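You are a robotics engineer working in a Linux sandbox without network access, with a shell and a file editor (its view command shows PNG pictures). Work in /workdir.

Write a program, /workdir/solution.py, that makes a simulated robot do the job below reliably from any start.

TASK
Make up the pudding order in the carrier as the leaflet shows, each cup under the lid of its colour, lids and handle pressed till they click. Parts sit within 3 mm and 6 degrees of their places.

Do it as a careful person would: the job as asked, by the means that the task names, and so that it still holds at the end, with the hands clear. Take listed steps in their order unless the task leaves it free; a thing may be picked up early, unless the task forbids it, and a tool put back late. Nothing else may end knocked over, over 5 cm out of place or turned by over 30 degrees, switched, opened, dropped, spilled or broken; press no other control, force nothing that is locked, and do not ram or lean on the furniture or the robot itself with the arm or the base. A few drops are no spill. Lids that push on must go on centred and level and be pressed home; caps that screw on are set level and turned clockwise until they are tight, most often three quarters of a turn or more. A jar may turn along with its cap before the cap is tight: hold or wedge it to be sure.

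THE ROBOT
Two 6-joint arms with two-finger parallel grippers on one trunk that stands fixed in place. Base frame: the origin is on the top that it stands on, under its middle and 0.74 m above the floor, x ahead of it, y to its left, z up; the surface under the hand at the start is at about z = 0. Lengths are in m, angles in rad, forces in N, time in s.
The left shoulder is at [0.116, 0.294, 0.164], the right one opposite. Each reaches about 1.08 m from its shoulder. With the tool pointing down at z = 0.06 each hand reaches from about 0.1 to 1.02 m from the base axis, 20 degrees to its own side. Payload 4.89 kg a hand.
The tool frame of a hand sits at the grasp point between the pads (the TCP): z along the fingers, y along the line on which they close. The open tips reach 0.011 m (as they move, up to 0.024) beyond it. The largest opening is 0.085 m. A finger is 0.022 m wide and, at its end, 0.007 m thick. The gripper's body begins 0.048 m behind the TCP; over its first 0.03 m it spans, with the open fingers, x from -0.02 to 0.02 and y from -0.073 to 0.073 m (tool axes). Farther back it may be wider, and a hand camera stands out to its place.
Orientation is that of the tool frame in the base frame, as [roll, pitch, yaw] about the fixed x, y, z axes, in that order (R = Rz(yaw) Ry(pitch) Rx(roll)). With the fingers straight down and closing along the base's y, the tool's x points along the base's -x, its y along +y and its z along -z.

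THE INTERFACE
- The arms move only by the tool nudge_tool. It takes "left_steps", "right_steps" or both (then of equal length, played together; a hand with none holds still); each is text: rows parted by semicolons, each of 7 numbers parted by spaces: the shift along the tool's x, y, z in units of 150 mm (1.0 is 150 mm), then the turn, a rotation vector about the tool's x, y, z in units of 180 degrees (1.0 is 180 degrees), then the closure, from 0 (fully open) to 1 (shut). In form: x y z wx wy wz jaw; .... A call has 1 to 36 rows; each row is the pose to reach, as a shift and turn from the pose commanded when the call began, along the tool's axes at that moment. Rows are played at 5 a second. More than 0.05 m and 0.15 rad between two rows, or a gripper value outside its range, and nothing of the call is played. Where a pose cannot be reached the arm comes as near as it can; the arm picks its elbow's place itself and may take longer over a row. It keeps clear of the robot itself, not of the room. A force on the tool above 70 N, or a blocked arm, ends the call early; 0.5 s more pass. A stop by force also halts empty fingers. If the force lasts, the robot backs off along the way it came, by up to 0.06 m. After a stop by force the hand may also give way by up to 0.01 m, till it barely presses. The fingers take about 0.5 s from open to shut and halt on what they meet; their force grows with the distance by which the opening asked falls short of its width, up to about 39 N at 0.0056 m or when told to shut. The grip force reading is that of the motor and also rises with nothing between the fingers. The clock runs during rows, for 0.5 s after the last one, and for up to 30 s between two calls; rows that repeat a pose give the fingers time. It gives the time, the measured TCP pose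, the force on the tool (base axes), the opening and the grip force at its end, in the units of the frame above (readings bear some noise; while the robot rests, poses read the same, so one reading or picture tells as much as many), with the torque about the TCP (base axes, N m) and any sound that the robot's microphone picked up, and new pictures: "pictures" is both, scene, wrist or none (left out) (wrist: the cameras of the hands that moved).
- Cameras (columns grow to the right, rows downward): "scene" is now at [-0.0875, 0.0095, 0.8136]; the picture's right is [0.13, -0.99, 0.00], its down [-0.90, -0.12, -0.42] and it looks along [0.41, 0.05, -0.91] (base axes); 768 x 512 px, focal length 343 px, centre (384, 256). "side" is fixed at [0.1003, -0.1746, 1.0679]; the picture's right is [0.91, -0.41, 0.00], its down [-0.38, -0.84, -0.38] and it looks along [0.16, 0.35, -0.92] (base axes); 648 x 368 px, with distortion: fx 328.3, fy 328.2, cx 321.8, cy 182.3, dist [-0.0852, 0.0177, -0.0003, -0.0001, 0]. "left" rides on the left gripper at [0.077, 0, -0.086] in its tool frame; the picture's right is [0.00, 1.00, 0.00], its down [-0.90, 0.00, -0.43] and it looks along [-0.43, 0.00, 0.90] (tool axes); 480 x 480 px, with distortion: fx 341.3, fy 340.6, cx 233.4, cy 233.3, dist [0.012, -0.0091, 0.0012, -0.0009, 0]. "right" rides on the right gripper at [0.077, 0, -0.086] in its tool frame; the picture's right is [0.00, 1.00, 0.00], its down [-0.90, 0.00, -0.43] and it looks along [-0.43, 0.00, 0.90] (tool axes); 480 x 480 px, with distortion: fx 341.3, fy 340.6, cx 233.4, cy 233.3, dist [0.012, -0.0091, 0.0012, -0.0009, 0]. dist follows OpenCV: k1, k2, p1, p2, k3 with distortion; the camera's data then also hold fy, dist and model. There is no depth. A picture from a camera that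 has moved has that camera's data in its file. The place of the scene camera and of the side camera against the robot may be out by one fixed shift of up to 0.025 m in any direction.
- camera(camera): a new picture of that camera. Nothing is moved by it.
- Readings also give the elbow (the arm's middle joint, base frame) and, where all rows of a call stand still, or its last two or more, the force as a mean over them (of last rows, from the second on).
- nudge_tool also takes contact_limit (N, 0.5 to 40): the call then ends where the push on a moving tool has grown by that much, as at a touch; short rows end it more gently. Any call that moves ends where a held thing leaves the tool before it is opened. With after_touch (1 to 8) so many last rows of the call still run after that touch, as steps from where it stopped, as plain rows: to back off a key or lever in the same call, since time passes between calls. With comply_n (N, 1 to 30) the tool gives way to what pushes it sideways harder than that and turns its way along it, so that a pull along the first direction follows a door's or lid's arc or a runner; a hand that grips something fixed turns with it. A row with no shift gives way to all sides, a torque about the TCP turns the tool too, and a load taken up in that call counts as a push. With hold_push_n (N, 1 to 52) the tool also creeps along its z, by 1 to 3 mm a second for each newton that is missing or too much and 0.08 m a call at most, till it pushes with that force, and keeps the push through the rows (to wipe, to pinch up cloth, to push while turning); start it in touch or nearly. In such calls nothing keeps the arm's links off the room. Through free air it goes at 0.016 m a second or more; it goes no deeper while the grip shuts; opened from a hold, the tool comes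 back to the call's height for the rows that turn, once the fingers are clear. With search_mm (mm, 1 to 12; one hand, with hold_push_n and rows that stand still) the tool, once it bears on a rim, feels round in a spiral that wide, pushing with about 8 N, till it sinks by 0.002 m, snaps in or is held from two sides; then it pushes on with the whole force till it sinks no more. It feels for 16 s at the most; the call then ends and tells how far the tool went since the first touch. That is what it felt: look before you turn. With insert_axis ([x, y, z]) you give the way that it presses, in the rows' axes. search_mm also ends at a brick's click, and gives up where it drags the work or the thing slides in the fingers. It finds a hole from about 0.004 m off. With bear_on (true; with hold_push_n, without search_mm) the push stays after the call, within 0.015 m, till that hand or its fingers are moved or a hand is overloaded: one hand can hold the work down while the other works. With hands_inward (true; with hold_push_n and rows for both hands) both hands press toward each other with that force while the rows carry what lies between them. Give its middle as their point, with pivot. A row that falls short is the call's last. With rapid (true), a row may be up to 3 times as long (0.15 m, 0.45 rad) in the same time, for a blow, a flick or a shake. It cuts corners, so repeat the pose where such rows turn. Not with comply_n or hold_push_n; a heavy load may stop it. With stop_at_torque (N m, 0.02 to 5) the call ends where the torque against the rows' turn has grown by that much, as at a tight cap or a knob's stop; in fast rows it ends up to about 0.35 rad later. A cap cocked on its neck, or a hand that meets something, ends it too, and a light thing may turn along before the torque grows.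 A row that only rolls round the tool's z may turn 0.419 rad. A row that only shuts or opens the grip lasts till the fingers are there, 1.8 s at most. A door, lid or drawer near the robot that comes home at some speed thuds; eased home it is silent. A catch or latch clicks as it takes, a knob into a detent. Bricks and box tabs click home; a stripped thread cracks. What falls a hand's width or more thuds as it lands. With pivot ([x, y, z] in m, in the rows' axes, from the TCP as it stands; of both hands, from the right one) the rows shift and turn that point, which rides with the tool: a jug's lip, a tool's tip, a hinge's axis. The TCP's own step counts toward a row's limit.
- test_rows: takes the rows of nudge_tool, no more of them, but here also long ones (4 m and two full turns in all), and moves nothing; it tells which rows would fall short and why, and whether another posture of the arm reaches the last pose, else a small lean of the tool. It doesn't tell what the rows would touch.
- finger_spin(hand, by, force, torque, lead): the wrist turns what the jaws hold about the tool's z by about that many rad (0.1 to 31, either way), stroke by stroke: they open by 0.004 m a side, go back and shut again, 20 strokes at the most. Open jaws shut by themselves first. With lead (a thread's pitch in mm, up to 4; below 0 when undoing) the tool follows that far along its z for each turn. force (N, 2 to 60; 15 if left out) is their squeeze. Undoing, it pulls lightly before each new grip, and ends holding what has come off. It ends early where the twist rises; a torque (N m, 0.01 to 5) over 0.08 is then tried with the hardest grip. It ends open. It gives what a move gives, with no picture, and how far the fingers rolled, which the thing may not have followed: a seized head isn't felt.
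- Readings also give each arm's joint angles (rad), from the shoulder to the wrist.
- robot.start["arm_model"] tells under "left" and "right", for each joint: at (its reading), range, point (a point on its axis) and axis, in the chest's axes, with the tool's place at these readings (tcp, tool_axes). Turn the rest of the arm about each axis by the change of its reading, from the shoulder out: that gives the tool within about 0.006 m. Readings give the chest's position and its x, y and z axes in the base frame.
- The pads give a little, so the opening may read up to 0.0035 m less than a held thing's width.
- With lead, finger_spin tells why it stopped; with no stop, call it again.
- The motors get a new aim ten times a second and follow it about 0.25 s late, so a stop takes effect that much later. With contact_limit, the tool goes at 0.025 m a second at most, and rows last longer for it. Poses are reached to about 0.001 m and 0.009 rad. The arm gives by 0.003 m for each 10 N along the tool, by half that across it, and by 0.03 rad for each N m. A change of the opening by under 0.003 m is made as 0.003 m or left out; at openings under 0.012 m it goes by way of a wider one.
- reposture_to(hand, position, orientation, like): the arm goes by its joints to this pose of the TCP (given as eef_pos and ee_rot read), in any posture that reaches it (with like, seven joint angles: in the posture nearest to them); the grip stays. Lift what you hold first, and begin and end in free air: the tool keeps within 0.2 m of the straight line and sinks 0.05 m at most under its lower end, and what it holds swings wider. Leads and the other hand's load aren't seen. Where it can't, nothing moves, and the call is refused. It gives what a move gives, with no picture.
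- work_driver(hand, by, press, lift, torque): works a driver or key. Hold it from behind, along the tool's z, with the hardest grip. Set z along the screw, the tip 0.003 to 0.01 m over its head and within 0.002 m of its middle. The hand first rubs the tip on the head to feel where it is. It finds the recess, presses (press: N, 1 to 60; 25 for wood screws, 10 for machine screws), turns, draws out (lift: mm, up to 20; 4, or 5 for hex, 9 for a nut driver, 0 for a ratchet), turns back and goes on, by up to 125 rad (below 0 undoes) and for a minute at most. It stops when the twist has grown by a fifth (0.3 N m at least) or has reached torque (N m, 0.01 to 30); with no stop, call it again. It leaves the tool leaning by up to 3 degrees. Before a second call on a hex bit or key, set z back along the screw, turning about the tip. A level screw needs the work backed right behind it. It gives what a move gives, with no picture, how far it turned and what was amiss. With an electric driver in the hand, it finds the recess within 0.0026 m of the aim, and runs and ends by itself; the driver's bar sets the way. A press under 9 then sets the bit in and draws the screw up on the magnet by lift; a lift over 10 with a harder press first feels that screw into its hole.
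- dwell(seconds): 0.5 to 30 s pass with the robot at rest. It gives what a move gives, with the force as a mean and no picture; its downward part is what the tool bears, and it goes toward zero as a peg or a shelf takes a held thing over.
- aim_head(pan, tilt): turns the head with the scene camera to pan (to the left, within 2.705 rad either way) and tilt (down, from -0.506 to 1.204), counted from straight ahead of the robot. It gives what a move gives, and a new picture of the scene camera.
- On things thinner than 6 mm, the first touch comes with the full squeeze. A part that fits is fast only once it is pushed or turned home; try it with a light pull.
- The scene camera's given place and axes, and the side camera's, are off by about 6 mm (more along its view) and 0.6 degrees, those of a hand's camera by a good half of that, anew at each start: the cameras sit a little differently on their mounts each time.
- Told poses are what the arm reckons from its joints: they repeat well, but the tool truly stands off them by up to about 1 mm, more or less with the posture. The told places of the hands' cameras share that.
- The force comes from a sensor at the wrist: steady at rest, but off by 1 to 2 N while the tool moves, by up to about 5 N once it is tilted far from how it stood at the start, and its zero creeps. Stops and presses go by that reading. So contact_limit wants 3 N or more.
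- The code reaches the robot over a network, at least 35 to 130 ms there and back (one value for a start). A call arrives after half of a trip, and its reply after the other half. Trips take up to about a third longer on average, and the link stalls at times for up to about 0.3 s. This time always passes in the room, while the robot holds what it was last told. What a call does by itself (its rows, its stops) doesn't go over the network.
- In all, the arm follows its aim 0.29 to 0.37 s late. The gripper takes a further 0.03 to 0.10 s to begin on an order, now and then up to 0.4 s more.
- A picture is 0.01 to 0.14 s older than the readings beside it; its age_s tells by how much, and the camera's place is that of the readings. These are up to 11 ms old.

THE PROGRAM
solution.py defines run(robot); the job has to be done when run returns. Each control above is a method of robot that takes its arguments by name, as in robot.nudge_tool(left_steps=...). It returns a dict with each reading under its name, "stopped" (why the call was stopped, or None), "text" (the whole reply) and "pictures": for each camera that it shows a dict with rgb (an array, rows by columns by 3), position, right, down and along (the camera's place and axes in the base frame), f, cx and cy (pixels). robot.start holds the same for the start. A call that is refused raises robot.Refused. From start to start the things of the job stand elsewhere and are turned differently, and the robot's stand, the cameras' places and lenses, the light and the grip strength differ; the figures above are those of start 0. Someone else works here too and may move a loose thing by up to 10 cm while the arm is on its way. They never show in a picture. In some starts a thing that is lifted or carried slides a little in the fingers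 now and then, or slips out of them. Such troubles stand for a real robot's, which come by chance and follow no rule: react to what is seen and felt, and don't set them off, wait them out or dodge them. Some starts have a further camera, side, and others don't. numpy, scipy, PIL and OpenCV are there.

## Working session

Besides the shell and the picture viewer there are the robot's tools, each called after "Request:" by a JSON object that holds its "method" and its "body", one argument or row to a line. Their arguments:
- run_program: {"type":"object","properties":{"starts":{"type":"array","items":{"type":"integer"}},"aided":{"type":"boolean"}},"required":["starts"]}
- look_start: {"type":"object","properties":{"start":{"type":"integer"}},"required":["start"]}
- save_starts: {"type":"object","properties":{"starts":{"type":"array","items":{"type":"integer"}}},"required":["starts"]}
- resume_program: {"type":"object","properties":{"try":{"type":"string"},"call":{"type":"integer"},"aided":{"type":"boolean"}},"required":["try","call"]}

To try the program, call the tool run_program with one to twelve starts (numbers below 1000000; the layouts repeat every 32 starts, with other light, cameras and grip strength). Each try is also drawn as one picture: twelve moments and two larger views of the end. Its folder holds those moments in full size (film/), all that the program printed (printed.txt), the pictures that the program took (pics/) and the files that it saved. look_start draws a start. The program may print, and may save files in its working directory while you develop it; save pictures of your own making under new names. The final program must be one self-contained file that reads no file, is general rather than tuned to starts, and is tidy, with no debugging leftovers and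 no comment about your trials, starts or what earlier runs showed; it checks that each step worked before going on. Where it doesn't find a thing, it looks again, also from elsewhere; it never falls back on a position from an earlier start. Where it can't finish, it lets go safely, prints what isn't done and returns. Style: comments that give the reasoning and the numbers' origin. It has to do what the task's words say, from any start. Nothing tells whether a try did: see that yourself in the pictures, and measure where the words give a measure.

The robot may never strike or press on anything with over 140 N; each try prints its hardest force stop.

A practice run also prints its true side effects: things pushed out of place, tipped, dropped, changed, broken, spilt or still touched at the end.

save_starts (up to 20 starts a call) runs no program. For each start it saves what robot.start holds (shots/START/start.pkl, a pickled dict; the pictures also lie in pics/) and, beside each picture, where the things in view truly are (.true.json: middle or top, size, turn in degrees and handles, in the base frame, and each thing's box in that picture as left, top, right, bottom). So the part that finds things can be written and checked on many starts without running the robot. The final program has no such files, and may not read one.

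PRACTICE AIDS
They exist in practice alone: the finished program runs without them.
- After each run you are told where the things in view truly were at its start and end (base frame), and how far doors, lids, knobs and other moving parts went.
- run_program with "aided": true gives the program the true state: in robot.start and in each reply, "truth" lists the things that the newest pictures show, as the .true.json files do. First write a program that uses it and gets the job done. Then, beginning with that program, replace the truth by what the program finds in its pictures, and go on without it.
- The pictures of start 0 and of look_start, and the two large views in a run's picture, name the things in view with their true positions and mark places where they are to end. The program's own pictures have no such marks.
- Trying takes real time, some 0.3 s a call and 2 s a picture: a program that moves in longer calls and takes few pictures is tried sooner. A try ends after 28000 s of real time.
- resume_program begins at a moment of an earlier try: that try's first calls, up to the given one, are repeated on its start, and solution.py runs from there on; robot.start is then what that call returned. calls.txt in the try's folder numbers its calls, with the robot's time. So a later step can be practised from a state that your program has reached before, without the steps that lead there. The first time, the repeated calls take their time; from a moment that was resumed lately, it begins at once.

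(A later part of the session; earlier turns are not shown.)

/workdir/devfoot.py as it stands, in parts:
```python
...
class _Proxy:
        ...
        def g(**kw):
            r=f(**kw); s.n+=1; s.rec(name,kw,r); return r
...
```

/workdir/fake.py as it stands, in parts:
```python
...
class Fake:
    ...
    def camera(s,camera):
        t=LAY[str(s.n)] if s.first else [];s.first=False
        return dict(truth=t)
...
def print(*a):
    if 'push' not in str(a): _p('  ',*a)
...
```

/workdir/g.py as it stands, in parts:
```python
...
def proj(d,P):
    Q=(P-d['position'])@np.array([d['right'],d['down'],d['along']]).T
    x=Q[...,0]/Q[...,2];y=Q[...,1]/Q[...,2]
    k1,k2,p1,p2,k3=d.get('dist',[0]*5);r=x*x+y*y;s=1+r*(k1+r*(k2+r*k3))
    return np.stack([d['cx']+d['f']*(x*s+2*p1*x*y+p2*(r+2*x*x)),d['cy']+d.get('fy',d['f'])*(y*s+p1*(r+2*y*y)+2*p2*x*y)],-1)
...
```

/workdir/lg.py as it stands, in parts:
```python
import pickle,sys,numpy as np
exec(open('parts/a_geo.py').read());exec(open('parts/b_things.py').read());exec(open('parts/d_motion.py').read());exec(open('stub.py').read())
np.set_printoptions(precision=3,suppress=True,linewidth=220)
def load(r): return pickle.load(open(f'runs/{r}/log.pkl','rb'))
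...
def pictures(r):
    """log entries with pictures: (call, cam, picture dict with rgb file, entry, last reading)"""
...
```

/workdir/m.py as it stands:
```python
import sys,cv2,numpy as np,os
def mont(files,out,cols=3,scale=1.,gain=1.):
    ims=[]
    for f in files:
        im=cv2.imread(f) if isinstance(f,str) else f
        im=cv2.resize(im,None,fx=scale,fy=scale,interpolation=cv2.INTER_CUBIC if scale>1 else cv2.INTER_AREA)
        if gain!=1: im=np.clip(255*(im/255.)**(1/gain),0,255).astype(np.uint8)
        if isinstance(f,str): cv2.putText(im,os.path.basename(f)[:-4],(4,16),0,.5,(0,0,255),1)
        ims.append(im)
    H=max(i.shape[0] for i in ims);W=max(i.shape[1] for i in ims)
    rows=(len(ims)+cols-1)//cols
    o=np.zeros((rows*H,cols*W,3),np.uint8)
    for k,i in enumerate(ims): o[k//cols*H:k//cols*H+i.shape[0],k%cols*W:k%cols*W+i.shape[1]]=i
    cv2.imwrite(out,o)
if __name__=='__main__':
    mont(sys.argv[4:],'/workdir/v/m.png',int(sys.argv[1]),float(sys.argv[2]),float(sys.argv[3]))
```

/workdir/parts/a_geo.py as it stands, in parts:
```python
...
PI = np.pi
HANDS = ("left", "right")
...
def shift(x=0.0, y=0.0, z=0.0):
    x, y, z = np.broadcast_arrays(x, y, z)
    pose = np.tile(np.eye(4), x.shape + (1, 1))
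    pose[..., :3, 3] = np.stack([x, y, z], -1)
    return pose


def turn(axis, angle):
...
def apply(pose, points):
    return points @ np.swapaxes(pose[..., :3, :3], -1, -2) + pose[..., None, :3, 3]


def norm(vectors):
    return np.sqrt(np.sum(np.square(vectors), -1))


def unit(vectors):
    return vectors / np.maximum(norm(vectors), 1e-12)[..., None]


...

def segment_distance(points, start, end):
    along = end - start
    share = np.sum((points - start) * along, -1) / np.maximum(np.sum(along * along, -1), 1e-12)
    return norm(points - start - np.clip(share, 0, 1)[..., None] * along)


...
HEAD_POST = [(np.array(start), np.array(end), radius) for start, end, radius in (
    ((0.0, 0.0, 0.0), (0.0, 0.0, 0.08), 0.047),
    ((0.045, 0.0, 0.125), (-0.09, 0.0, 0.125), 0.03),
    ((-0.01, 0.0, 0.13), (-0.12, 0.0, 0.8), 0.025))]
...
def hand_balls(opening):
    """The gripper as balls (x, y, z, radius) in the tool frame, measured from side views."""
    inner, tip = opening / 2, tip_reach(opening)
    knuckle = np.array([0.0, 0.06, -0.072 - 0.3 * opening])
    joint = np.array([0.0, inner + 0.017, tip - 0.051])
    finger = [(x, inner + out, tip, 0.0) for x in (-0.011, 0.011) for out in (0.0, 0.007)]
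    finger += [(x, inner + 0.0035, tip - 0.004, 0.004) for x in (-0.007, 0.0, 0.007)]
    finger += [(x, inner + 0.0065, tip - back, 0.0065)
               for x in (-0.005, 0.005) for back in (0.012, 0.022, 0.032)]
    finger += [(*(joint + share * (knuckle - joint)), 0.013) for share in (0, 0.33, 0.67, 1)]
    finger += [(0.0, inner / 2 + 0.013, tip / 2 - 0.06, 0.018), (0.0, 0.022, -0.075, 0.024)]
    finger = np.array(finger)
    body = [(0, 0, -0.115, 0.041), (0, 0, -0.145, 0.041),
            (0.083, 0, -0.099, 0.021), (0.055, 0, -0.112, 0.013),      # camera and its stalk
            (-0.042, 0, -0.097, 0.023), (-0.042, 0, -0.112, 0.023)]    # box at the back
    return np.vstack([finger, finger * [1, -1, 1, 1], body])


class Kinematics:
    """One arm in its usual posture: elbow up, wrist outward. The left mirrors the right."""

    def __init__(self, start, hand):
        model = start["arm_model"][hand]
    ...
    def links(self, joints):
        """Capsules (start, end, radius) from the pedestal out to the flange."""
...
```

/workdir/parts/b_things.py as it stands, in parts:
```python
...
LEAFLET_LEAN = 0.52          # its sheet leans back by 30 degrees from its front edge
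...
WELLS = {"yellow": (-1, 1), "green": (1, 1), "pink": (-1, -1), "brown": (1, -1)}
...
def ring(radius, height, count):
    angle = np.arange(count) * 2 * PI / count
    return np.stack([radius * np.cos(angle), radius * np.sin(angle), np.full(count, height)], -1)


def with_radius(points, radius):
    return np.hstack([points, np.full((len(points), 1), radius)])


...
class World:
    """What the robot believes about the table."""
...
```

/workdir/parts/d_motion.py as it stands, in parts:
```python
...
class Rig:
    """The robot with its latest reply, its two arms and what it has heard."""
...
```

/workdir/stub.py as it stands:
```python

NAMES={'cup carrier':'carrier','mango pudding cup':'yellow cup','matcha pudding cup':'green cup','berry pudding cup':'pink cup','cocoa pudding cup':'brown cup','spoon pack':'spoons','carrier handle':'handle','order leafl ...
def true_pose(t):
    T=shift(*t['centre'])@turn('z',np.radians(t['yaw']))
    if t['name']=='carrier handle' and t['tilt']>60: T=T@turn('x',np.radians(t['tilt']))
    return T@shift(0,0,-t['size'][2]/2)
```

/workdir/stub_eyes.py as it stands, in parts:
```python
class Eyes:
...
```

View /workdir/v/m.png

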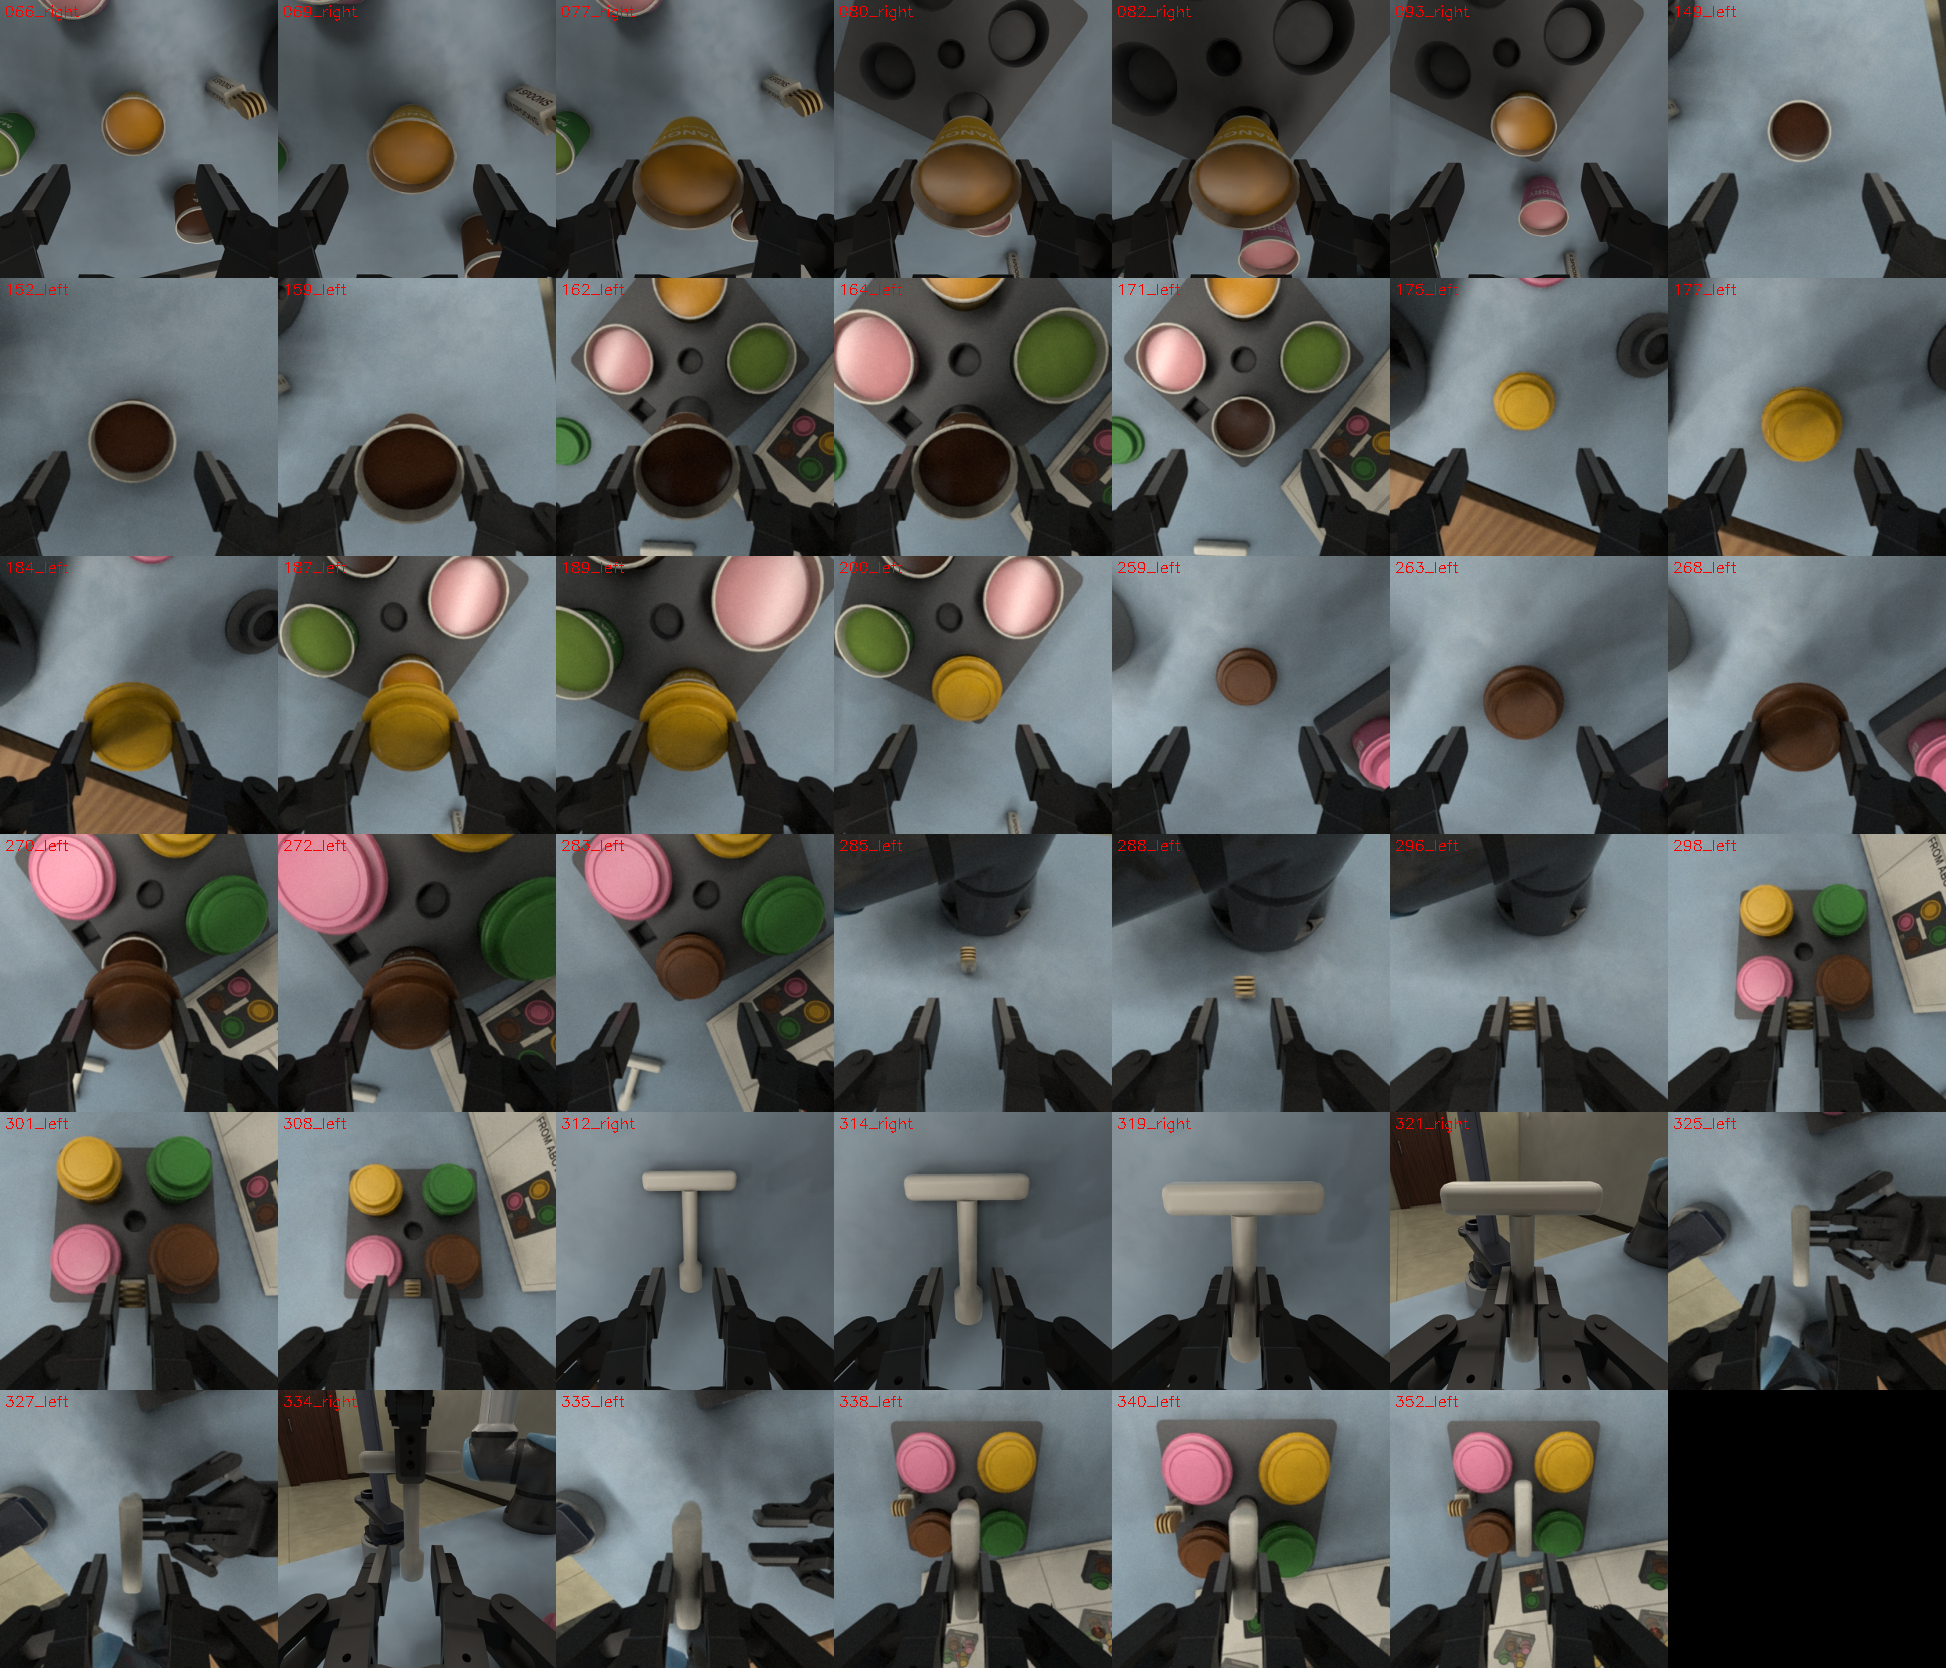

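```bash
cd /workdir && cat > cs.py <<'E'
from lg import *
import glob,os,json,g
runs=[os.path.basename(r) for r in sorted(glob.glob('runs/011_*')+glob.glob('runs/010_*'))]
print(set(json.load(open(f)).get('model') for f in glob.glob('runs/01*/pics/000*.json')))
D=[];rng=np.random.default_rng(0)
for r in runs:
    try: P=pictures(r)
    except Exception as ex: print(r,ex);continue
    tabs={'left':[],'right':[]}
    for n,c,p,e,last in P:
        if c not in HANDS: continue
        im=cv2.GaussianBlur(cv2.imread(p['file'])[:,:,::-1].astype(np.float32),(0,0),1.2)
        d={k:(np.array(v) if isinstance(v,list) else v) for k,v in p.items()}
        px=im[::4,::4].reshape(-1,3);blue=np.log((px[:,2]+8)/(px[:,0]+8));ok=(px.mean(1)>60)
        sel=ok&(blue>np.percentile(blue[ok],80));t=np.median(px[sel],0);tabs[c].append(np.r_[np.log(t[0]/t[1]),np.log(t[2]/t[1]),t[1]])
    for c in HANDS:
        a=np.array(tabs[c]);print(r,c,len(a),np.median(a,0),a.std(0)) if len(a) else 0
E
python3 cs.py
```

```text
{None, 'radial'}
010_start0 left 37 [ -0.09    0.005 102.781] [ 0.003  0.003 11.992]
010_start0 right 22 [ -0.076   0.011 102.087] [0.003 0.003 7.243]
010_start1 left 37 [-0.133  0.065 94.168] [ 0.005  0.003 12.081]
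010_start1 right 22 [ -0.121   0.051 116.983] [ 0.005  0.002 13.814]
010_start12 left 2 [ -0.128   0.12  103.504] [0.    0.    3.593]
010_start12 right 3 [-0.108  0.095 98.497] [0.002 0.001 3.932]
010_start14 left 27 [ -0.117   0.026 109.914] [ 0.012  0.009 10.641]
010_start14 right 32 [ -0.135   0.045 113.556] [ 0.003  0.002 11.268]
010_start15 left 2 [-0.089  0.068 98.89 ] [0.001 0.001 5.191]
010_start15 right 10 [ -0.117   0.077 115.941] [ 0.005  0.002 12.654]
010_start4 left 41 [ -0.127   0.08  110.228] [ 0.003  0.002 11.558]
010_start4 right 23 [ -0.153   0.096 101.611] [0.035 0.04  8.889]
010_start5 left 40 [ -0.099   0.044 125.378] [ 0.006  0.005 11.684]
010_start5 right 20 [ -0.107   0.058 118.515] [ 0.006  0.004 11.012]
010_start9 left 41 [-0.064  0.093 97.607] [0.005 0.005 9.268]
010_start9 right 35 [ -0.13   0.13 102.36] [0.005 0.003 6.925]
011_start32 left 53 [ -0.06   -0.001 118.235] [ 0.005  0.002 12.062]
011_start32 right 34 [ -0.111   0.04  114.905] [ 0.031  0.032 11.641]
011_start33 left 59 [ -0.121   0.056 128.203] [ 0.005  0.003 13.383]
011_start33 right 28 [ -0.109   0.054 114.242] [0.006 0.003 9.277]
011_start37 left 53 [ -0.048   0.027 124.163] [ 0.003  0.002 10.67 ]
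011_start37 right 34 [ -0.103   0.036 132.852] [ 0.015  0.015 13.708]
011_start38 left 51 [ -0.138   0.115 106.103] [0.004 0.002 8.984]
011_start38 right 41 [ -0.092   0.091 107.351] [0.003 0.002 8.63 ]
011_start39 left 34 [ -0.092   0.07  104.792] [0.004 0.003 9.399]
011_start39 right 53 [ -0.105   0.06  101.303] [0.004 0.003 8.688]
011_start40 left 29 [ -0.101   0.046 126.546] [ 0.005  0.004 15.37 ]
011_start40 right 58 [ -0.18    0.067 116.761] [0.005 0.003 9.966]
011_start45 left 35 [ -0.121   0.1   109.116] [0.003 0.002 9.297]
011_start45 right 52 [ -0.109   0.092 103.95 ] [0.003 0.002 9.159]
011_start47 left 45 [ -0.141   0.085 113.961] [0.005 0.002 8.904]
011_start47 right 50 [ -0.128   0.082 117.719] [ 0.012  0.011 10.611]
011_start52 left 11 [ -0.181   0.104 109.266] [ 0.04   0.047 11.851]
011_start52 right 19 [ -0.178   0.114 123.594] [0.005 0.004 7.219]
011_start54 left 46 [ -0.129   0.047 133.817] [ 0.025  0.027 11.927]
011_start54 right 41 [ -0.152   0.052 143.507] [ 0.004  0.002 10.568]
011_start60 left 51 [ -0.15    0.079 106.126] [ 0.004  0.002 10.108]
011_start60 right 32 [ -0.249   0.143 117.388] [ 0.023  0.018 10.45 ]
011_start62 left 47 [ -0.115   0.063 112.246] [ 0.005  0.003 11.183]
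011_start62 right 40 [ -0.131   0.073 118.186] [0.004 0.002 9.772]
```

```bash
cd /workdir && cat > cs.py <<'E'
from lg import *
import glob,os,json,g
runs=[os.path.basename(r) for r in sorted(glob.glob('runs/011_*')+glob.glob('runs/010_*'))]
D={};rng=np.random.default_rng(0)
PT={'cup':[('pud',ring(.015,.052,8))],'lid':[('lid',ring(.012,.016,8))],'handle':[('handle',np.linspace((-.025,0,.112),(.025,0,.112),8))],
 'carrier':[('carrier',np.array([(.0,.04,.03),(0,.07,.03),(.04,0,.03),(-.04,0,.03),(.07,0,.03),(-.07,0,.03)]))],'spoons':[('head',np.linspace((0,0,.065),(0,0,.08),3)),('sleeve',np.linspace((0,0,.015),(0,0,.04),3))],'holder':[('holder',ring(.02,.003,6))],
 'leaflet':[('leaflet',np.linspace((-.19,-.085,.02),(-.12,-.085,.02),5))]}
for r in runs:
    P=pictures(r);tab={}
    for n,c,p,e,last in P:
        if c not in HANDS or n==0 or 'truth' not in e: continue
        im=cv2.GaussianBlur(cv2.imread(p['file'])[:,:,::-1].astype(np.float32),(0,0),1.2)
        d={k:(np.array(v) if isinstance(v,list) else v) for k,v in p.items()}
        px=im[::4,::4].reshape(-1,3);blue=np.log((px[:,2]+8)/(px[:,0]+8));ok=(px.mean(1)>60)
        sel=ok&(blue>np.percentile(blue[ok],80));t=np.median(px[sel],0)
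        tab.setdefault(c,t/t[1]);lum=t[1]
        if d['position'][2]<.19 or any(e.get('loads',{}).values()): continue
        T=[x for x in e['truth'] if x['name'] in NAMES]
        pts=[]
        for x in T:
            nm=NAMES[x['name']];kind=nm.split()[-1]
            if x['centre'][2]>.06 and kind!='leaflet' or (kind=='cup' and x['centre'][2]>.032):continue
            for lab,q in PT[kind]:
                q=apply(true_pose(x),q)
                if kind=='spoons' and norm(q[0,:2]-d['position'][:2])<.1: continue
                pts+=[((nm.split()[0]+' ' if ' ' in nm else '')+lab,a) for a in q]
        for a in np.c_[rng.uniform(.15,.48,60),rng.uniform(-.35,.35,60),np.zeros(60)]:
            if all(norm(a[:2]-np.array(x['centre'][:2]))>(.16 if 'carrier' in x['name'] else .09) for x in T): pts.append(('table',a))
        for lab,a in pts:
            u,v=g.proj(d,a)
            if 5<u<475 and 5<v<(270 if abs(u-235)>100 else 400) and (a-d['position'])@d['along']>.05:
                D.setdefault(lab,[]).append(im[int(v),int(u)]/tab[c]/lum)
pickle.dump(D,open('v/cs.pkl','wb'))
E
python3 cs.py; cat > cs2.py <<'E'
import pickle,numpy as np,cv2
D=pickle.load(open('v/cs.pkl','rb'));im=np.full((900,1800,3),255,np.uint8)
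C={'yellow pud':(0,160,255),'yellow lid':(0,220,220),'green pud':(0,200,100),'green lid':(0,120,0),'pink pud':(255,150,255),'pink lid':(200,0,200),'brown pud':(0,0,110),'brown lid':(0,0,255),'table':(255,120,0),'carrier':(0,0,0),'handle':(255,255,0),'leaflet':(160,160,160),'head':(120,90,0),'sleeve':(140,255,140),'holder':(130,0,60)}
for i,(k,c) in enumerate(C.items()):
    a=np.array(D[k]);L=a.mean(1);u=(a[:,0]-a[:,1])/(L+.1);v=((a[:,0]+a[:,1])/2-a[:,2])/(L+.1)
    print(k,len(a),*[np.percentile(q,(10,50,90)).round(2) for q in(L,u,v)])
    for x,y,l in list(zip(u,v,L))[::max(1,len(a)//900)]:
        cv2.circle(im,(int(350+x*450),int(800-y*550)),1,c,-1)
        if k in('table','carrier','handle','leaflet','head','sleeve','holder'): cv2.circle(im,(int(1100+(x*.7+y*.7)*900),int(880-l*400)),1,c,-1)
    cv2.putText(im,k,(5,20+20*i),0,.6,c,2)
cv2.line(im,(350,0),(350,900),(200,200,200));cv2.line(im,(0,800),(900,800),(200,200,200));cv2.line(im,(1100,0),(1100,900),(200,200,200));cv2.line(im,(900,480),(1800,480),(200,200,200))
cv2.imwrite('v/m.png',im)
E
python3 cs2.py
```

```text
yellow pud 759 [0.69 0.99 1.33] [0.36 0.62 0.68] [0.45 0.96 1.14]
yellow lid 803 [0.85 1.06 1.31] [0.4  0.48 0.54] [0.71 1.   1.17]
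green pud 832 [0.6  0.74 1.13] [-0.12 -0.09  0.03] [0.36 0.61 0.67]
green lid 1153 [0.57 0.72 0.96] [-0.52 -0.4  -0.18] [0.33 0.42 0.48]
pink pud 841 [0.91 1.17 1.49] [0.37 0.54 0.57] [0.26 0.32 0.34]
pink lid 852 [0.85 1.18 1.47] [0.53 0.69 0.74] [0.24 0.26 0.28]
brown pud 797 [0.26 0.37 0.94] [0.2  0.44 0.58] [0.21 0.41 0.56]
brown lid 1074 [0.47 0.61 0.86] [0.37 0.55 0.64] [0.37 0.56 0.68]
table 2320 [0.77 1.03 1.22] [-0.    0.01  0.03] [-0.    0.01  0.04]
carrier 2001 [0.34 0.58 0.76] [0.1  0.12 0.13] [0.11 0.13 0.15]
handle 823 [0.81 1.38 1.68] [0.08 0.15 0.17] [0.11 0.21 0.22]
leaflet 395 [0.74 1.24 1.43] [0.15 0.16 0.17] [0.2  0.22 0.23]
head 301 [0.52 0.7  0.92] [0.21 0.3  0.36] [0.32 0.47 0.53]
sleeve 353 [0.5  0.75 1.01] [0.11 0.16 0.25] [0.16 0.21 0.33]
holder 298 [0.28 0.54 0.79] [0.06 0.12 0.14] [0.07 0.13 0.15]
```

View /workdir/v/m.png

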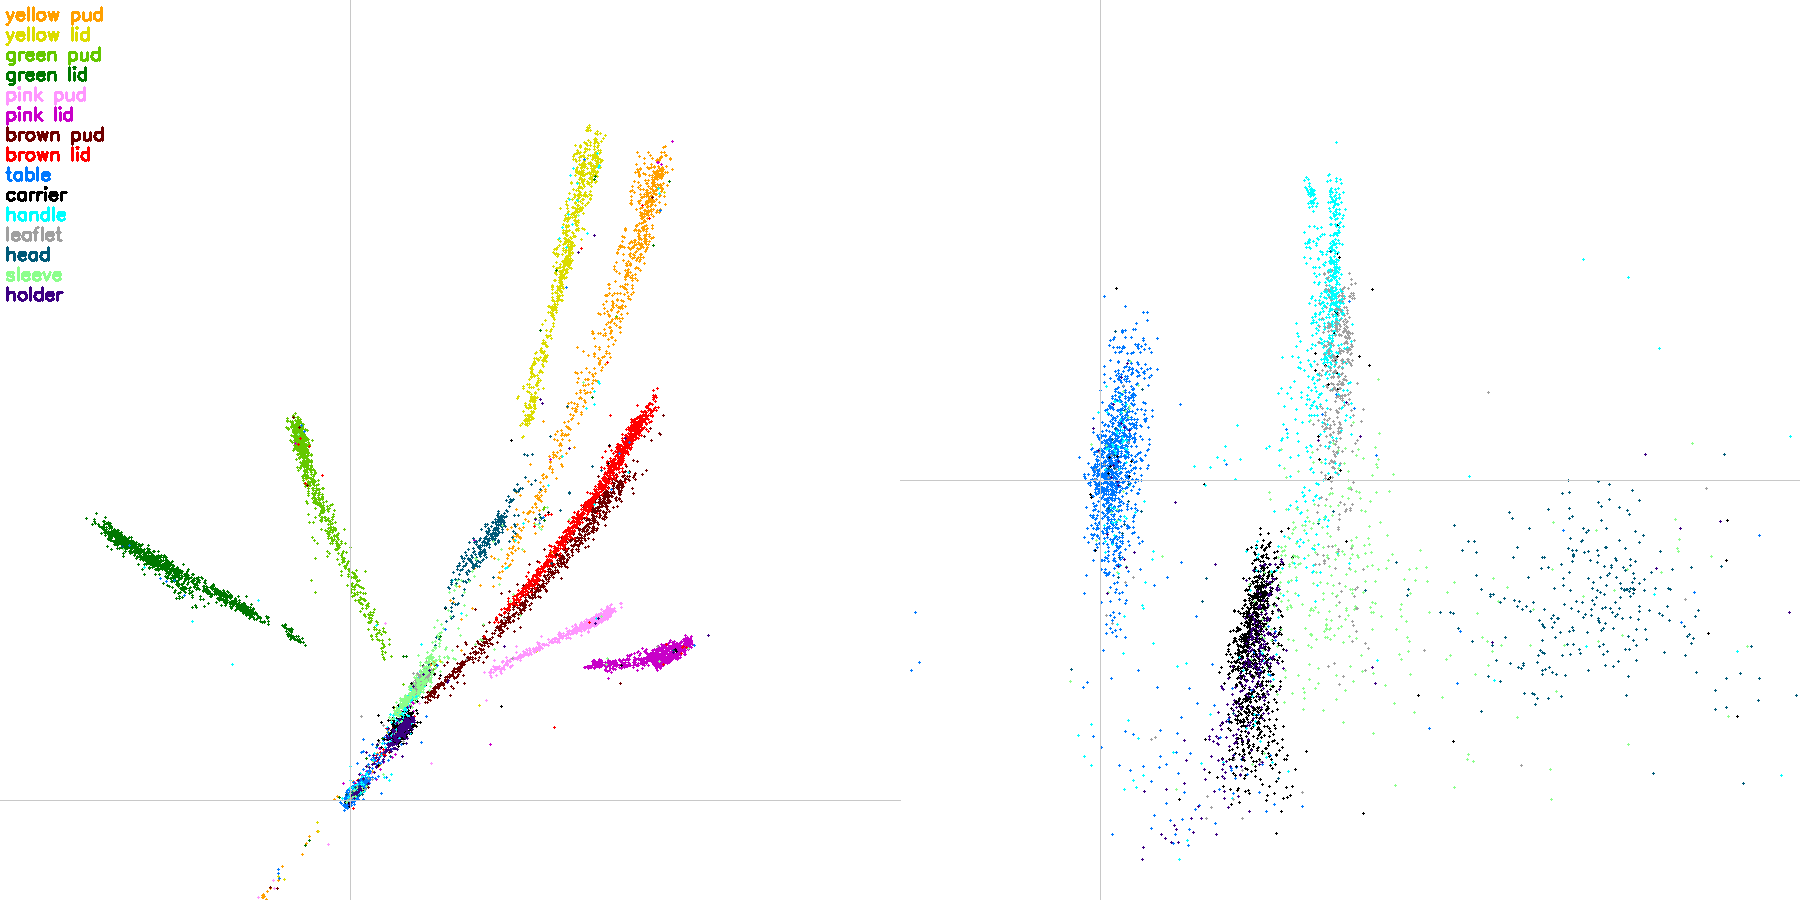

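```bash
cd /workdir && cat > parts/c_see.py <<'E'


# ----------------------------------------------------------------------------
# Seeing, with the cameras of the hands. Colours propose where a thing is; then the outline
# of its model is laid on the edges in the pictures.
# ----------------------------------------------------------------------------

def loft(profile, core=(0.0, 0.0), at=(0.0, 0.0)):
    """Points on a convex solid: a rectangle of half widths core, rounded by each (radius, height), in mm."""
    circle = ring(1, 0, 48) @ turn("z", PI / 48)[:3, :3]
    return np.vstack([np.sign(circle) * (*core, 0) + radius * circle + (*at, height)
                      for radius, height in profile]) / 1000


def sheet(half_width, front, height):
    return np.array([(x, z * np.tan(LEAFLET_LEAN) - front, z) for x in (-half_width, half_width) for z in (0, height)])


# A thing shows as convex pieces, each of one material; "own" is a cup's or a lid's colour.
# A mark lies on the face of the thing, so its outline shows even within the other pieces.
Piece = namedtuple("Piece", "points material mark", defaults=[False])
PIECES = {
    "carrier": [Piece(loft([(9, 0), (9, 30)], (83, 83)), "grey"),
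                Piece(loft([(14, 30)]), "hole", True),
                Piece(loft([(0.1, 30)], (11.4, 11.4), (0, -77)), "hole", True),
                *(Piece(loft([(27.7, 30)], at=np.multiply(well, 46)), "hole", True) for well in WELLS.values())],
    "cup": [Piece(loft([(23, 0), (29.8, 58)]), "own"), Piece(loft([(31, 58.3), (31, 59.7)]), "pale", True)],
    "lid": [Piece(loft([(34, 0), (34, 5), (33, 6)]), "own"), Piece(loft([(26.5, 6), (26.5, 15), (25.5, 16)]), "own")],
    "spoons": [Piece(loft([(0.5, 0), (0.5, 55)], (9, 9)), "pale"),
               Piece(loft([(0.1, 62), (0.1, 80)], (8.7, 6.6)), "tan"), Piece(loft([(0.1, 80), (0.1, 87)], (4, 6.6)), "tan")],
    "handle": [Piece(loft([(10, 0), (12, 2), (12, 29), (7, 33)]), "pale"), Piece(loft([(7, 33), (7, 104)]), "pale"),
               Piece(loft([(1, 104), (3, 105), (4, 108), (4, 116), (3, 119), (1, 120)], (36, 4)), "pale")],
    "holder": [Piece(loft([(30, 0), (30, 3)]), "grey"), Piece(loft([(17, 3), (17, 20)]), "grey")],
    "leaflet": [Piece(sheet(0.21, 0.0965, 0.265), "pale")],
}

# Colours are told as red against green and yellow against blue, relative to the table, which
# cancels each camera's cast. Glare moves a colour straight toward WHITE, so its hue about
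# WHITE (degrees) stays; the windows lie between the hues measured on puddings, cups and lids.
WHITE = (0.14, 0.16)
HUES = {"pink": (-25, 31), "brown": (31, 52), "yellow": (52, 90), "green": (90, 178)}
SPHERE = unit(np.array([point for point in itertools.product((-1, 0, 1), repeat=3) if any(point)]))


def ramp(value, low, high):
    return np.clip((value - low) / (high - low), 0, 1)


def sample(image, pixels, outside=0.0):
    flat = pixels.reshape(len(pixels), -1, 2).astype(np.float32)
    values = cv2.remap(image, flat, None, cv2.INTER_LINEAR, borderValue=outside)
    return values.reshape(pixels.shape[:-1] + image.shape[2:])


def hull_of(pixels):
    return cv2.convexHull(pixels.astype(np.float32), returnPoints=False)[:, 0]


def outward(corners):
    """The outward normals of the sides of a hull."""
    sides = np.roll(corners, -1, 0) - corners
    return unit(sides[:, ::-1] * (1, -1))


class Camera:
    """What is learnt about a hand's camera: how it sits on its mount and how it sees the table."""

    def __init__(self):
        self.mount = np.eye(4)
        self.table = np.empty((0, 3))


class View:
    def __init__(self, camera, arm, picture):
        self.camera, self.tool = camera, arm.pose
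        self.told = shift(*picture["position"])
        self.told[:3, :3] = np.transpose([picture[axis] for axis in ("right", "down", "along")])
        self.focal = np.array([picture["f"], picture.get("fy", picture["f"])])
        self.centre = np.array([picture["cx"], picture["cy"]])
        lens = np.array([[self.focal[0], 0, self.centre[0]], [0, self.focal[1], self.centre[1]], [0, 0, 1]])
        rgb = cv2.undistort(np.float32(picture["rgb"]), lens, np.array(picture.get("dist", [0.0] * 5)))
        self.range = self.robot_range(arm, rgb.shape[:2])
        red, green, blue = np.moveaxis(cv2.GaussianBlur(rgb, (0, 0), 0.7) / self.table_colour(rgb), -1, 0)
        self.colours = np.dstack([(red + green + blue) / 3, red - green, (red + green) / 2 - blue]).astype(np.float32)
        self.materials = self.classify()

    @property
    def pose(self):
        return self.told @ self.camera.mount

    def local(self, points):
        pose = self.pose
        return (points - pose[:3, 3]) @ pose[:3, :3]

    def project(self, points):
        local = self.local(points)
        return local[..., :2] / np.maximum(local[..., 2:], 0.005) * self.focal + self.centre

    def paint(self, image, points, value):
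        points = points[self.local(points)[:, 2] > 0.01]
        if len(points) > 2:
            pixels = self.project(points)
            cv2.fillConvexPoly(image, np.int32(np.round(pixels[hull_of(pixels)])), float(value))

    def robot_range(self, arm, shape):
        """For each pixel, how far the camera sees before the robot is in the way."""
        solids, capsules = [], list(HEAD_POST)
        for each in arm.rig.arms:
            balls = hand_balls(each.width)
            balls[:, :3] = apply(each.pose, balls[:, :3])
            solids += [balls[piece] for piece in (FINGER_PIECES if each is arm else FINGER_PIECES + BODY_PIECES)]
            capsules += each.kinematics.links(each.joints)[:6 if each is arm else None]
        for start, end, radius in capsules:
            line = with_radius(np.linspace(start, end, 6), radius)
            solids += [line[i:i + 2] for i in range(5)]
        clouds = [(solid[:, None, :3] + (solid[:, None, 3:] + 0.0015) * SPHERE).reshape(-1, 3) for solid in solids]
        image = np.full(shape, 9, np.float32)
        for near, cloud in sorted(((norm(self.local(cloud)).min(), cloud) for cloud in clouds), key=lambda pair: -pair[0]):
            self.paint(image, cloud, near)
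        image[:4], image[-4:], image[:, :4], image[:, -4:] = 0, 0, 0, 0
        return image

    def shows(self, points):
        return sample(self.range, self.project(points)) > norm(self.local(points))

    def table_colour(self, rgb):
        """Most of what lies before the robot is bare table, and nothing on it is bluer."""
        spots = grid(np.arange(0.12, 0.46, 0.02), np.arange(-0.46, 0.47, 0.02), [0.0])
        spots = spots[self.shows(spots)]
        if len(spots) and len(self.camera.table) < 1500:
            self.camera.table = np.vstack([self.camera.table, sample(rgb, self.project(spots)) + 1])
        table = self.camera.table if len(self.camera.table) else rgb.reshape(-1, 3) + 1
        blueness = table[:, 2] / table[:, 0]
        table = table[blueness >= np.median(blueness)]
        return np.median(table / table[:, 1:2], 0) * np.median(table[:, 1])

    def classify(self):
        """How much each pixel looks like each material, from 0 to 1."""
        light, redness, yellowness = np.moveaxis(cv2.GaussianBlur(self.colours, (0, 0), 0.7), -1, 0)
        redness, yellowness = redness / (light + 0.1), yellowness / (light + 0.1)
        strength = np.hypot(redness - WHITE[0], yellowness - WHITE[1])
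        hue = np.degrees(np.arctan2(yellowness - WHITE[1], redness - WHITE[0]))
        coloured = ramp(strength, 0.1, 0.2)
        found = {name: coloured * ramp(hue, low - 3, low + 3) * ramp(-hue, -high - 3, -high + 3)
                 for name, (low, high) in HUES.items()}
        # Warmth is 0 on the table, 0.18 on the grey carrier and 0.25 on white plastic and paper.
        warmth = (redness + yellowness) / np.sqrt(2)
        pale = ramp(warmth + 0.1 * light, 0.24, 0.3)
        found["pale"] = pale * (1 - ramp(strength, 0.15, 0.25))
        found["grey"] = np.maximum(ramp(warmth, 0.05, 0.12), ramp(-light, -0.3, -0.2)) * (1 - pale) * (1 - coloured)
        found["tan"] = ramp(strength, 0.08, 0.16) * ramp(-strength, -0.65, -0.5) * ramp(hue, 45, 53) * ramp(-hue, -90, -78)
        found["hole"] = -np.log(np.maximum(light, 0.05)) * 4
        return {name: np.float16(image) for name, image in found.items()}

    def likeness(self, thing, *materials):
        """How much each pixel looks like these materials of a thing, or like any on its outside."""
        materials = materials or {piece.material for piece in PIECES[thing.kind]} - {"hole"}
        return np.float32(np.minimum(1, sum(self.materials[thing.colour if name == "own" else name] for name in materials))
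                          if "hole" not in materials else self.materials["hole"])

    def cover(self, things):
        """For each pixel, the top of the highest of these things there. Seen from above, higher hides lower."""
        image = np.full(self.range.shape, -1, np.float32)
        clouds = [apply(thing.pose, piece.points) for thing in things for piece in PIECES[thing.kind]]
        for cloud in sorted(clouds, key=lambda cloud: cloud[:, 2].max()):
            self.paint(image, cloud, cloud[:, 2].max())
        return cv2.dilate(image, np.ones((5, 5)))

    def outline(self, kind, pose, spacing, marks=True):
        """Points along the outline of a thing, spacing (m) apart, the outward normal in the picture
        at each, and the index of each one's piece."""
        hulls = []
        for piece in PIECES[kind]:
            points = apply(pose, piece.points)
            pixels = self.project(points)
            order = hull_of(pixels)
            hulls.append((points[order], pixels[order], outward(pixels[order])))
        found = []
        for index, (corners, _, normals) in enumerate(hulls):
            mark = PIECES[kind][index].mark
            if mark and not marks and kind == "carrier":
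                continue
            corners = np.vstack([corners, corners[:1]])
            run = np.append(0, np.cumsum(norm(np.cross(np.diff(corners, axis=0), unit(corners[1:] - self.pose[:3, 3])))))
            stations = np.arange(spacing / 2, run[-1], spacing)
            points = np.stack([np.interp(stations, run, axis) for axis in corners.T], -1)
            pixels, free = self.project(points), np.ones(len(points), bool)
            for other, (_, their_corners, their_normals) in enumerate(hulls):
                if other != index and not (mark and marks):
                    free &= (pixels @ their_normals.T - np.sum(their_corners * their_normals, -1)).max(-1) > 0.3
            found.append((points[free], normals[np.searchsorted(run, stations[free]) - 1], np.full(free.sum(), index)))
        return [np.concatenate(column) for column in zip(*found)]

    def unhidden(self, points, cover):
        return self.shows(points) & (sample(cover, self.project(points)) < points[..., 2] + 0.002)

    def edges(self, pixels, normals, likeness, reach):
        """For each outline pixel, how far out along its normal the best edge lies, and how
        convincing that is: strong, near, and with more of the material on its inner side."""
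        steps = np.arange(-reach - 2, reach + 3)
        across = normals[:, ::-1] * (1, -1)
        lines = (pixels[:, None, None] + normals[:, None, None] * steps[:, None, None]
                 + across[:, None, None] * np.array([-1.5, 0, 1.5])[:, None])
        colours, like = sample(self.colours, lines).mean(2), sample(likeness, lines).mean(2)
        slope = norm((colours[:, 2:] - colours[:, :-2]) * (1, 1.5, 1.5)) / (colours[..., :1].mean(1) + 0.15)
        before, peak, after = slope[:, :-2], slope[:, 1:-1], slope[:, 2:]
        worth = (peak >= before) * (peak > after) * peak / (peak + 0.08) * ramp(like[:, :-4] - like[:, 4:], -0.1, 0.4)
        best = np.arange(len(pixels)), np.argmax(worth * np.exp(-2 * (steps[2:-2] / reach) ** 2), 1)
        between = (after - before)[best] / np.maximum(2 * (2 * peak - before - after)[best], 1e-6)
        return steps[2:-2][best[1]] + np.clip(between, -0.5, 0.5), worth[best]
E
python3 - <<'E'
s=open('/workdir/parts/a_geo.py').read()
s=s.replace('''def segment_distance(''','''def grid(*axes):
    """Every combination of the values, one to a row."""
    return np.stack(np.meshgrid(*axes, indexing="ij"), -1).reshape(-1, len(axes))


def segment_distance(''')
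s=s.replace('''    return np.vstack([finger, finger * [1, -1, 1, 1], body])
''','''    return np.vstack([finger, finger * [1, -1, 1, 1], body])


# Which of those balls make convex pieces: each finger's end and its links; body, camera and box.
FINGER_PIECES = [slice(0, 14), slice(13, 19), slice(19, 33), slice(32, 38)]
BODY_PIECES = [slice(38, 40), slice(40, 42), slice(42, 44)]
''')
open('/workdir/parts/a_geo.py','w').write(s)
E
cat > off.py <<'E'
# offline harness: builds Views from the logs of runs
import glob,os,pickle,json,sys,time
import numpy as np
for f in ('a_geo','b_things','c_see','c_track','d_motion'):
    if os.path.exists(f'parts/{f}.py'): exec(compile(open(f'parts/{f}.py').read(),f,'exec'))
exec(open('stub.py').read())
from lg import pictures,load
from m import mont
np.set_printoptions(precision=2,suppress=True,linewidth=200)
class Rb:
    def __init__(s,start): s.start=start
class Replay:
    def __init__(s,run):
        s.run=run;s.P=[p for p in pictures(run) if p[1] in HANDS and p[0]>0];s.L=load(run)
        s.world=World();s.rig=Rig(Rb(s.L[0]),s.world);s.by={t.name:t for t in s.world.things}
        s.eyes=Eyes(s.rig,s.world) if 'Eyes' in globals() else None
        s.cams=s.eyes.cameras if s.eyes else {h:Camera() for h in HANDS}
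    def arm(s,i): return s.rig.arms[HANDS.index(s.P[i][1])]
    def view(s,i):
        n,c,p,e,last=s.P[i];s.rig.reply=last
        v=View(s.cams[c],s.arm(i),dict(p,rgb=cv2.imread(p['file'])[:,:,::-1]));v.file=p['file'];v.i=i;return v
    def truth(s,i): return {NAMES[t['name']]:t for t in s.P[i][3].get('truth',[]) if t['name'] in NAMES}
def draw(v,things,known=(),scale=2,crop=None,gain=1.3):
    im=cv2.imread(v.file);im=np.uint8(255*(im/255.)**(1/gain));im=cv2.resize(im,None,fx=scale,fy=scale,interpolation=cv2.INTER_CUBIC)
    for t in things:
        p,n,k=v.outline(t.kind,t.pose,.003)
        if not len(p): continue
        ok=v.unhidden(p,v.cover([o for o in known if o is not t]))
        for u,o in zip((v.project(p)+.5)*scale-.5,ok):
            if abs(u).max()<5000: cv2.circle(im,tuple(np.int32(u*16)),12,(0,0,255) if o else (255,100,0),-1,cv2.LINE_AA,4)
    if crop is not None:
        c=np.clip(v.project(crop[0][None])[0],crop[1],480-crop[1]);a=np.int32((c-crop[1])*scale);im=im[a[1]:a[1]+2*crop[1]*scale,a[0]:a[0]+2*crop[1]*scale].copy()
    cv2.putText(im,os.path.basename(v.file)[:-4],(4,16),0,.5,(0,255,255),1)
    return im
E
cat > t7.py <<'E'
from off import *
R=Replay('011_start33');ims=[]
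for i in (0,2,4,6,9,21,22,24,41,47,77,80):
    t=time.time();v=R.view(i);t=time.time()-t
    M={k:np.float32(a) for k,a in v.materials.items()}
    col=dict(pink=(255,100,255),brown=(0,50,140),yellow=(0,220,255),green=(0,200,0),pale=(255,255,255),grey=(110,110,110))
    o=sum(M[k][...,None]*np.array(c) for k,c in col.items());o=o*(1-M['tan'][...,None])+M['tan'][...,None]*(255,200,0)
    im=cv2.imread(v.file);im[cv2.Canny(np.uint8(v.range<5)*255,50,100)>0]=(0,0,255)
    ims+=[im,np.uint8(np.clip(o,0,255))]
print(t);mont(ims,'v/m.png',6,.66)
E
python3 t7.py
```

```text
0.02747035026550293
```

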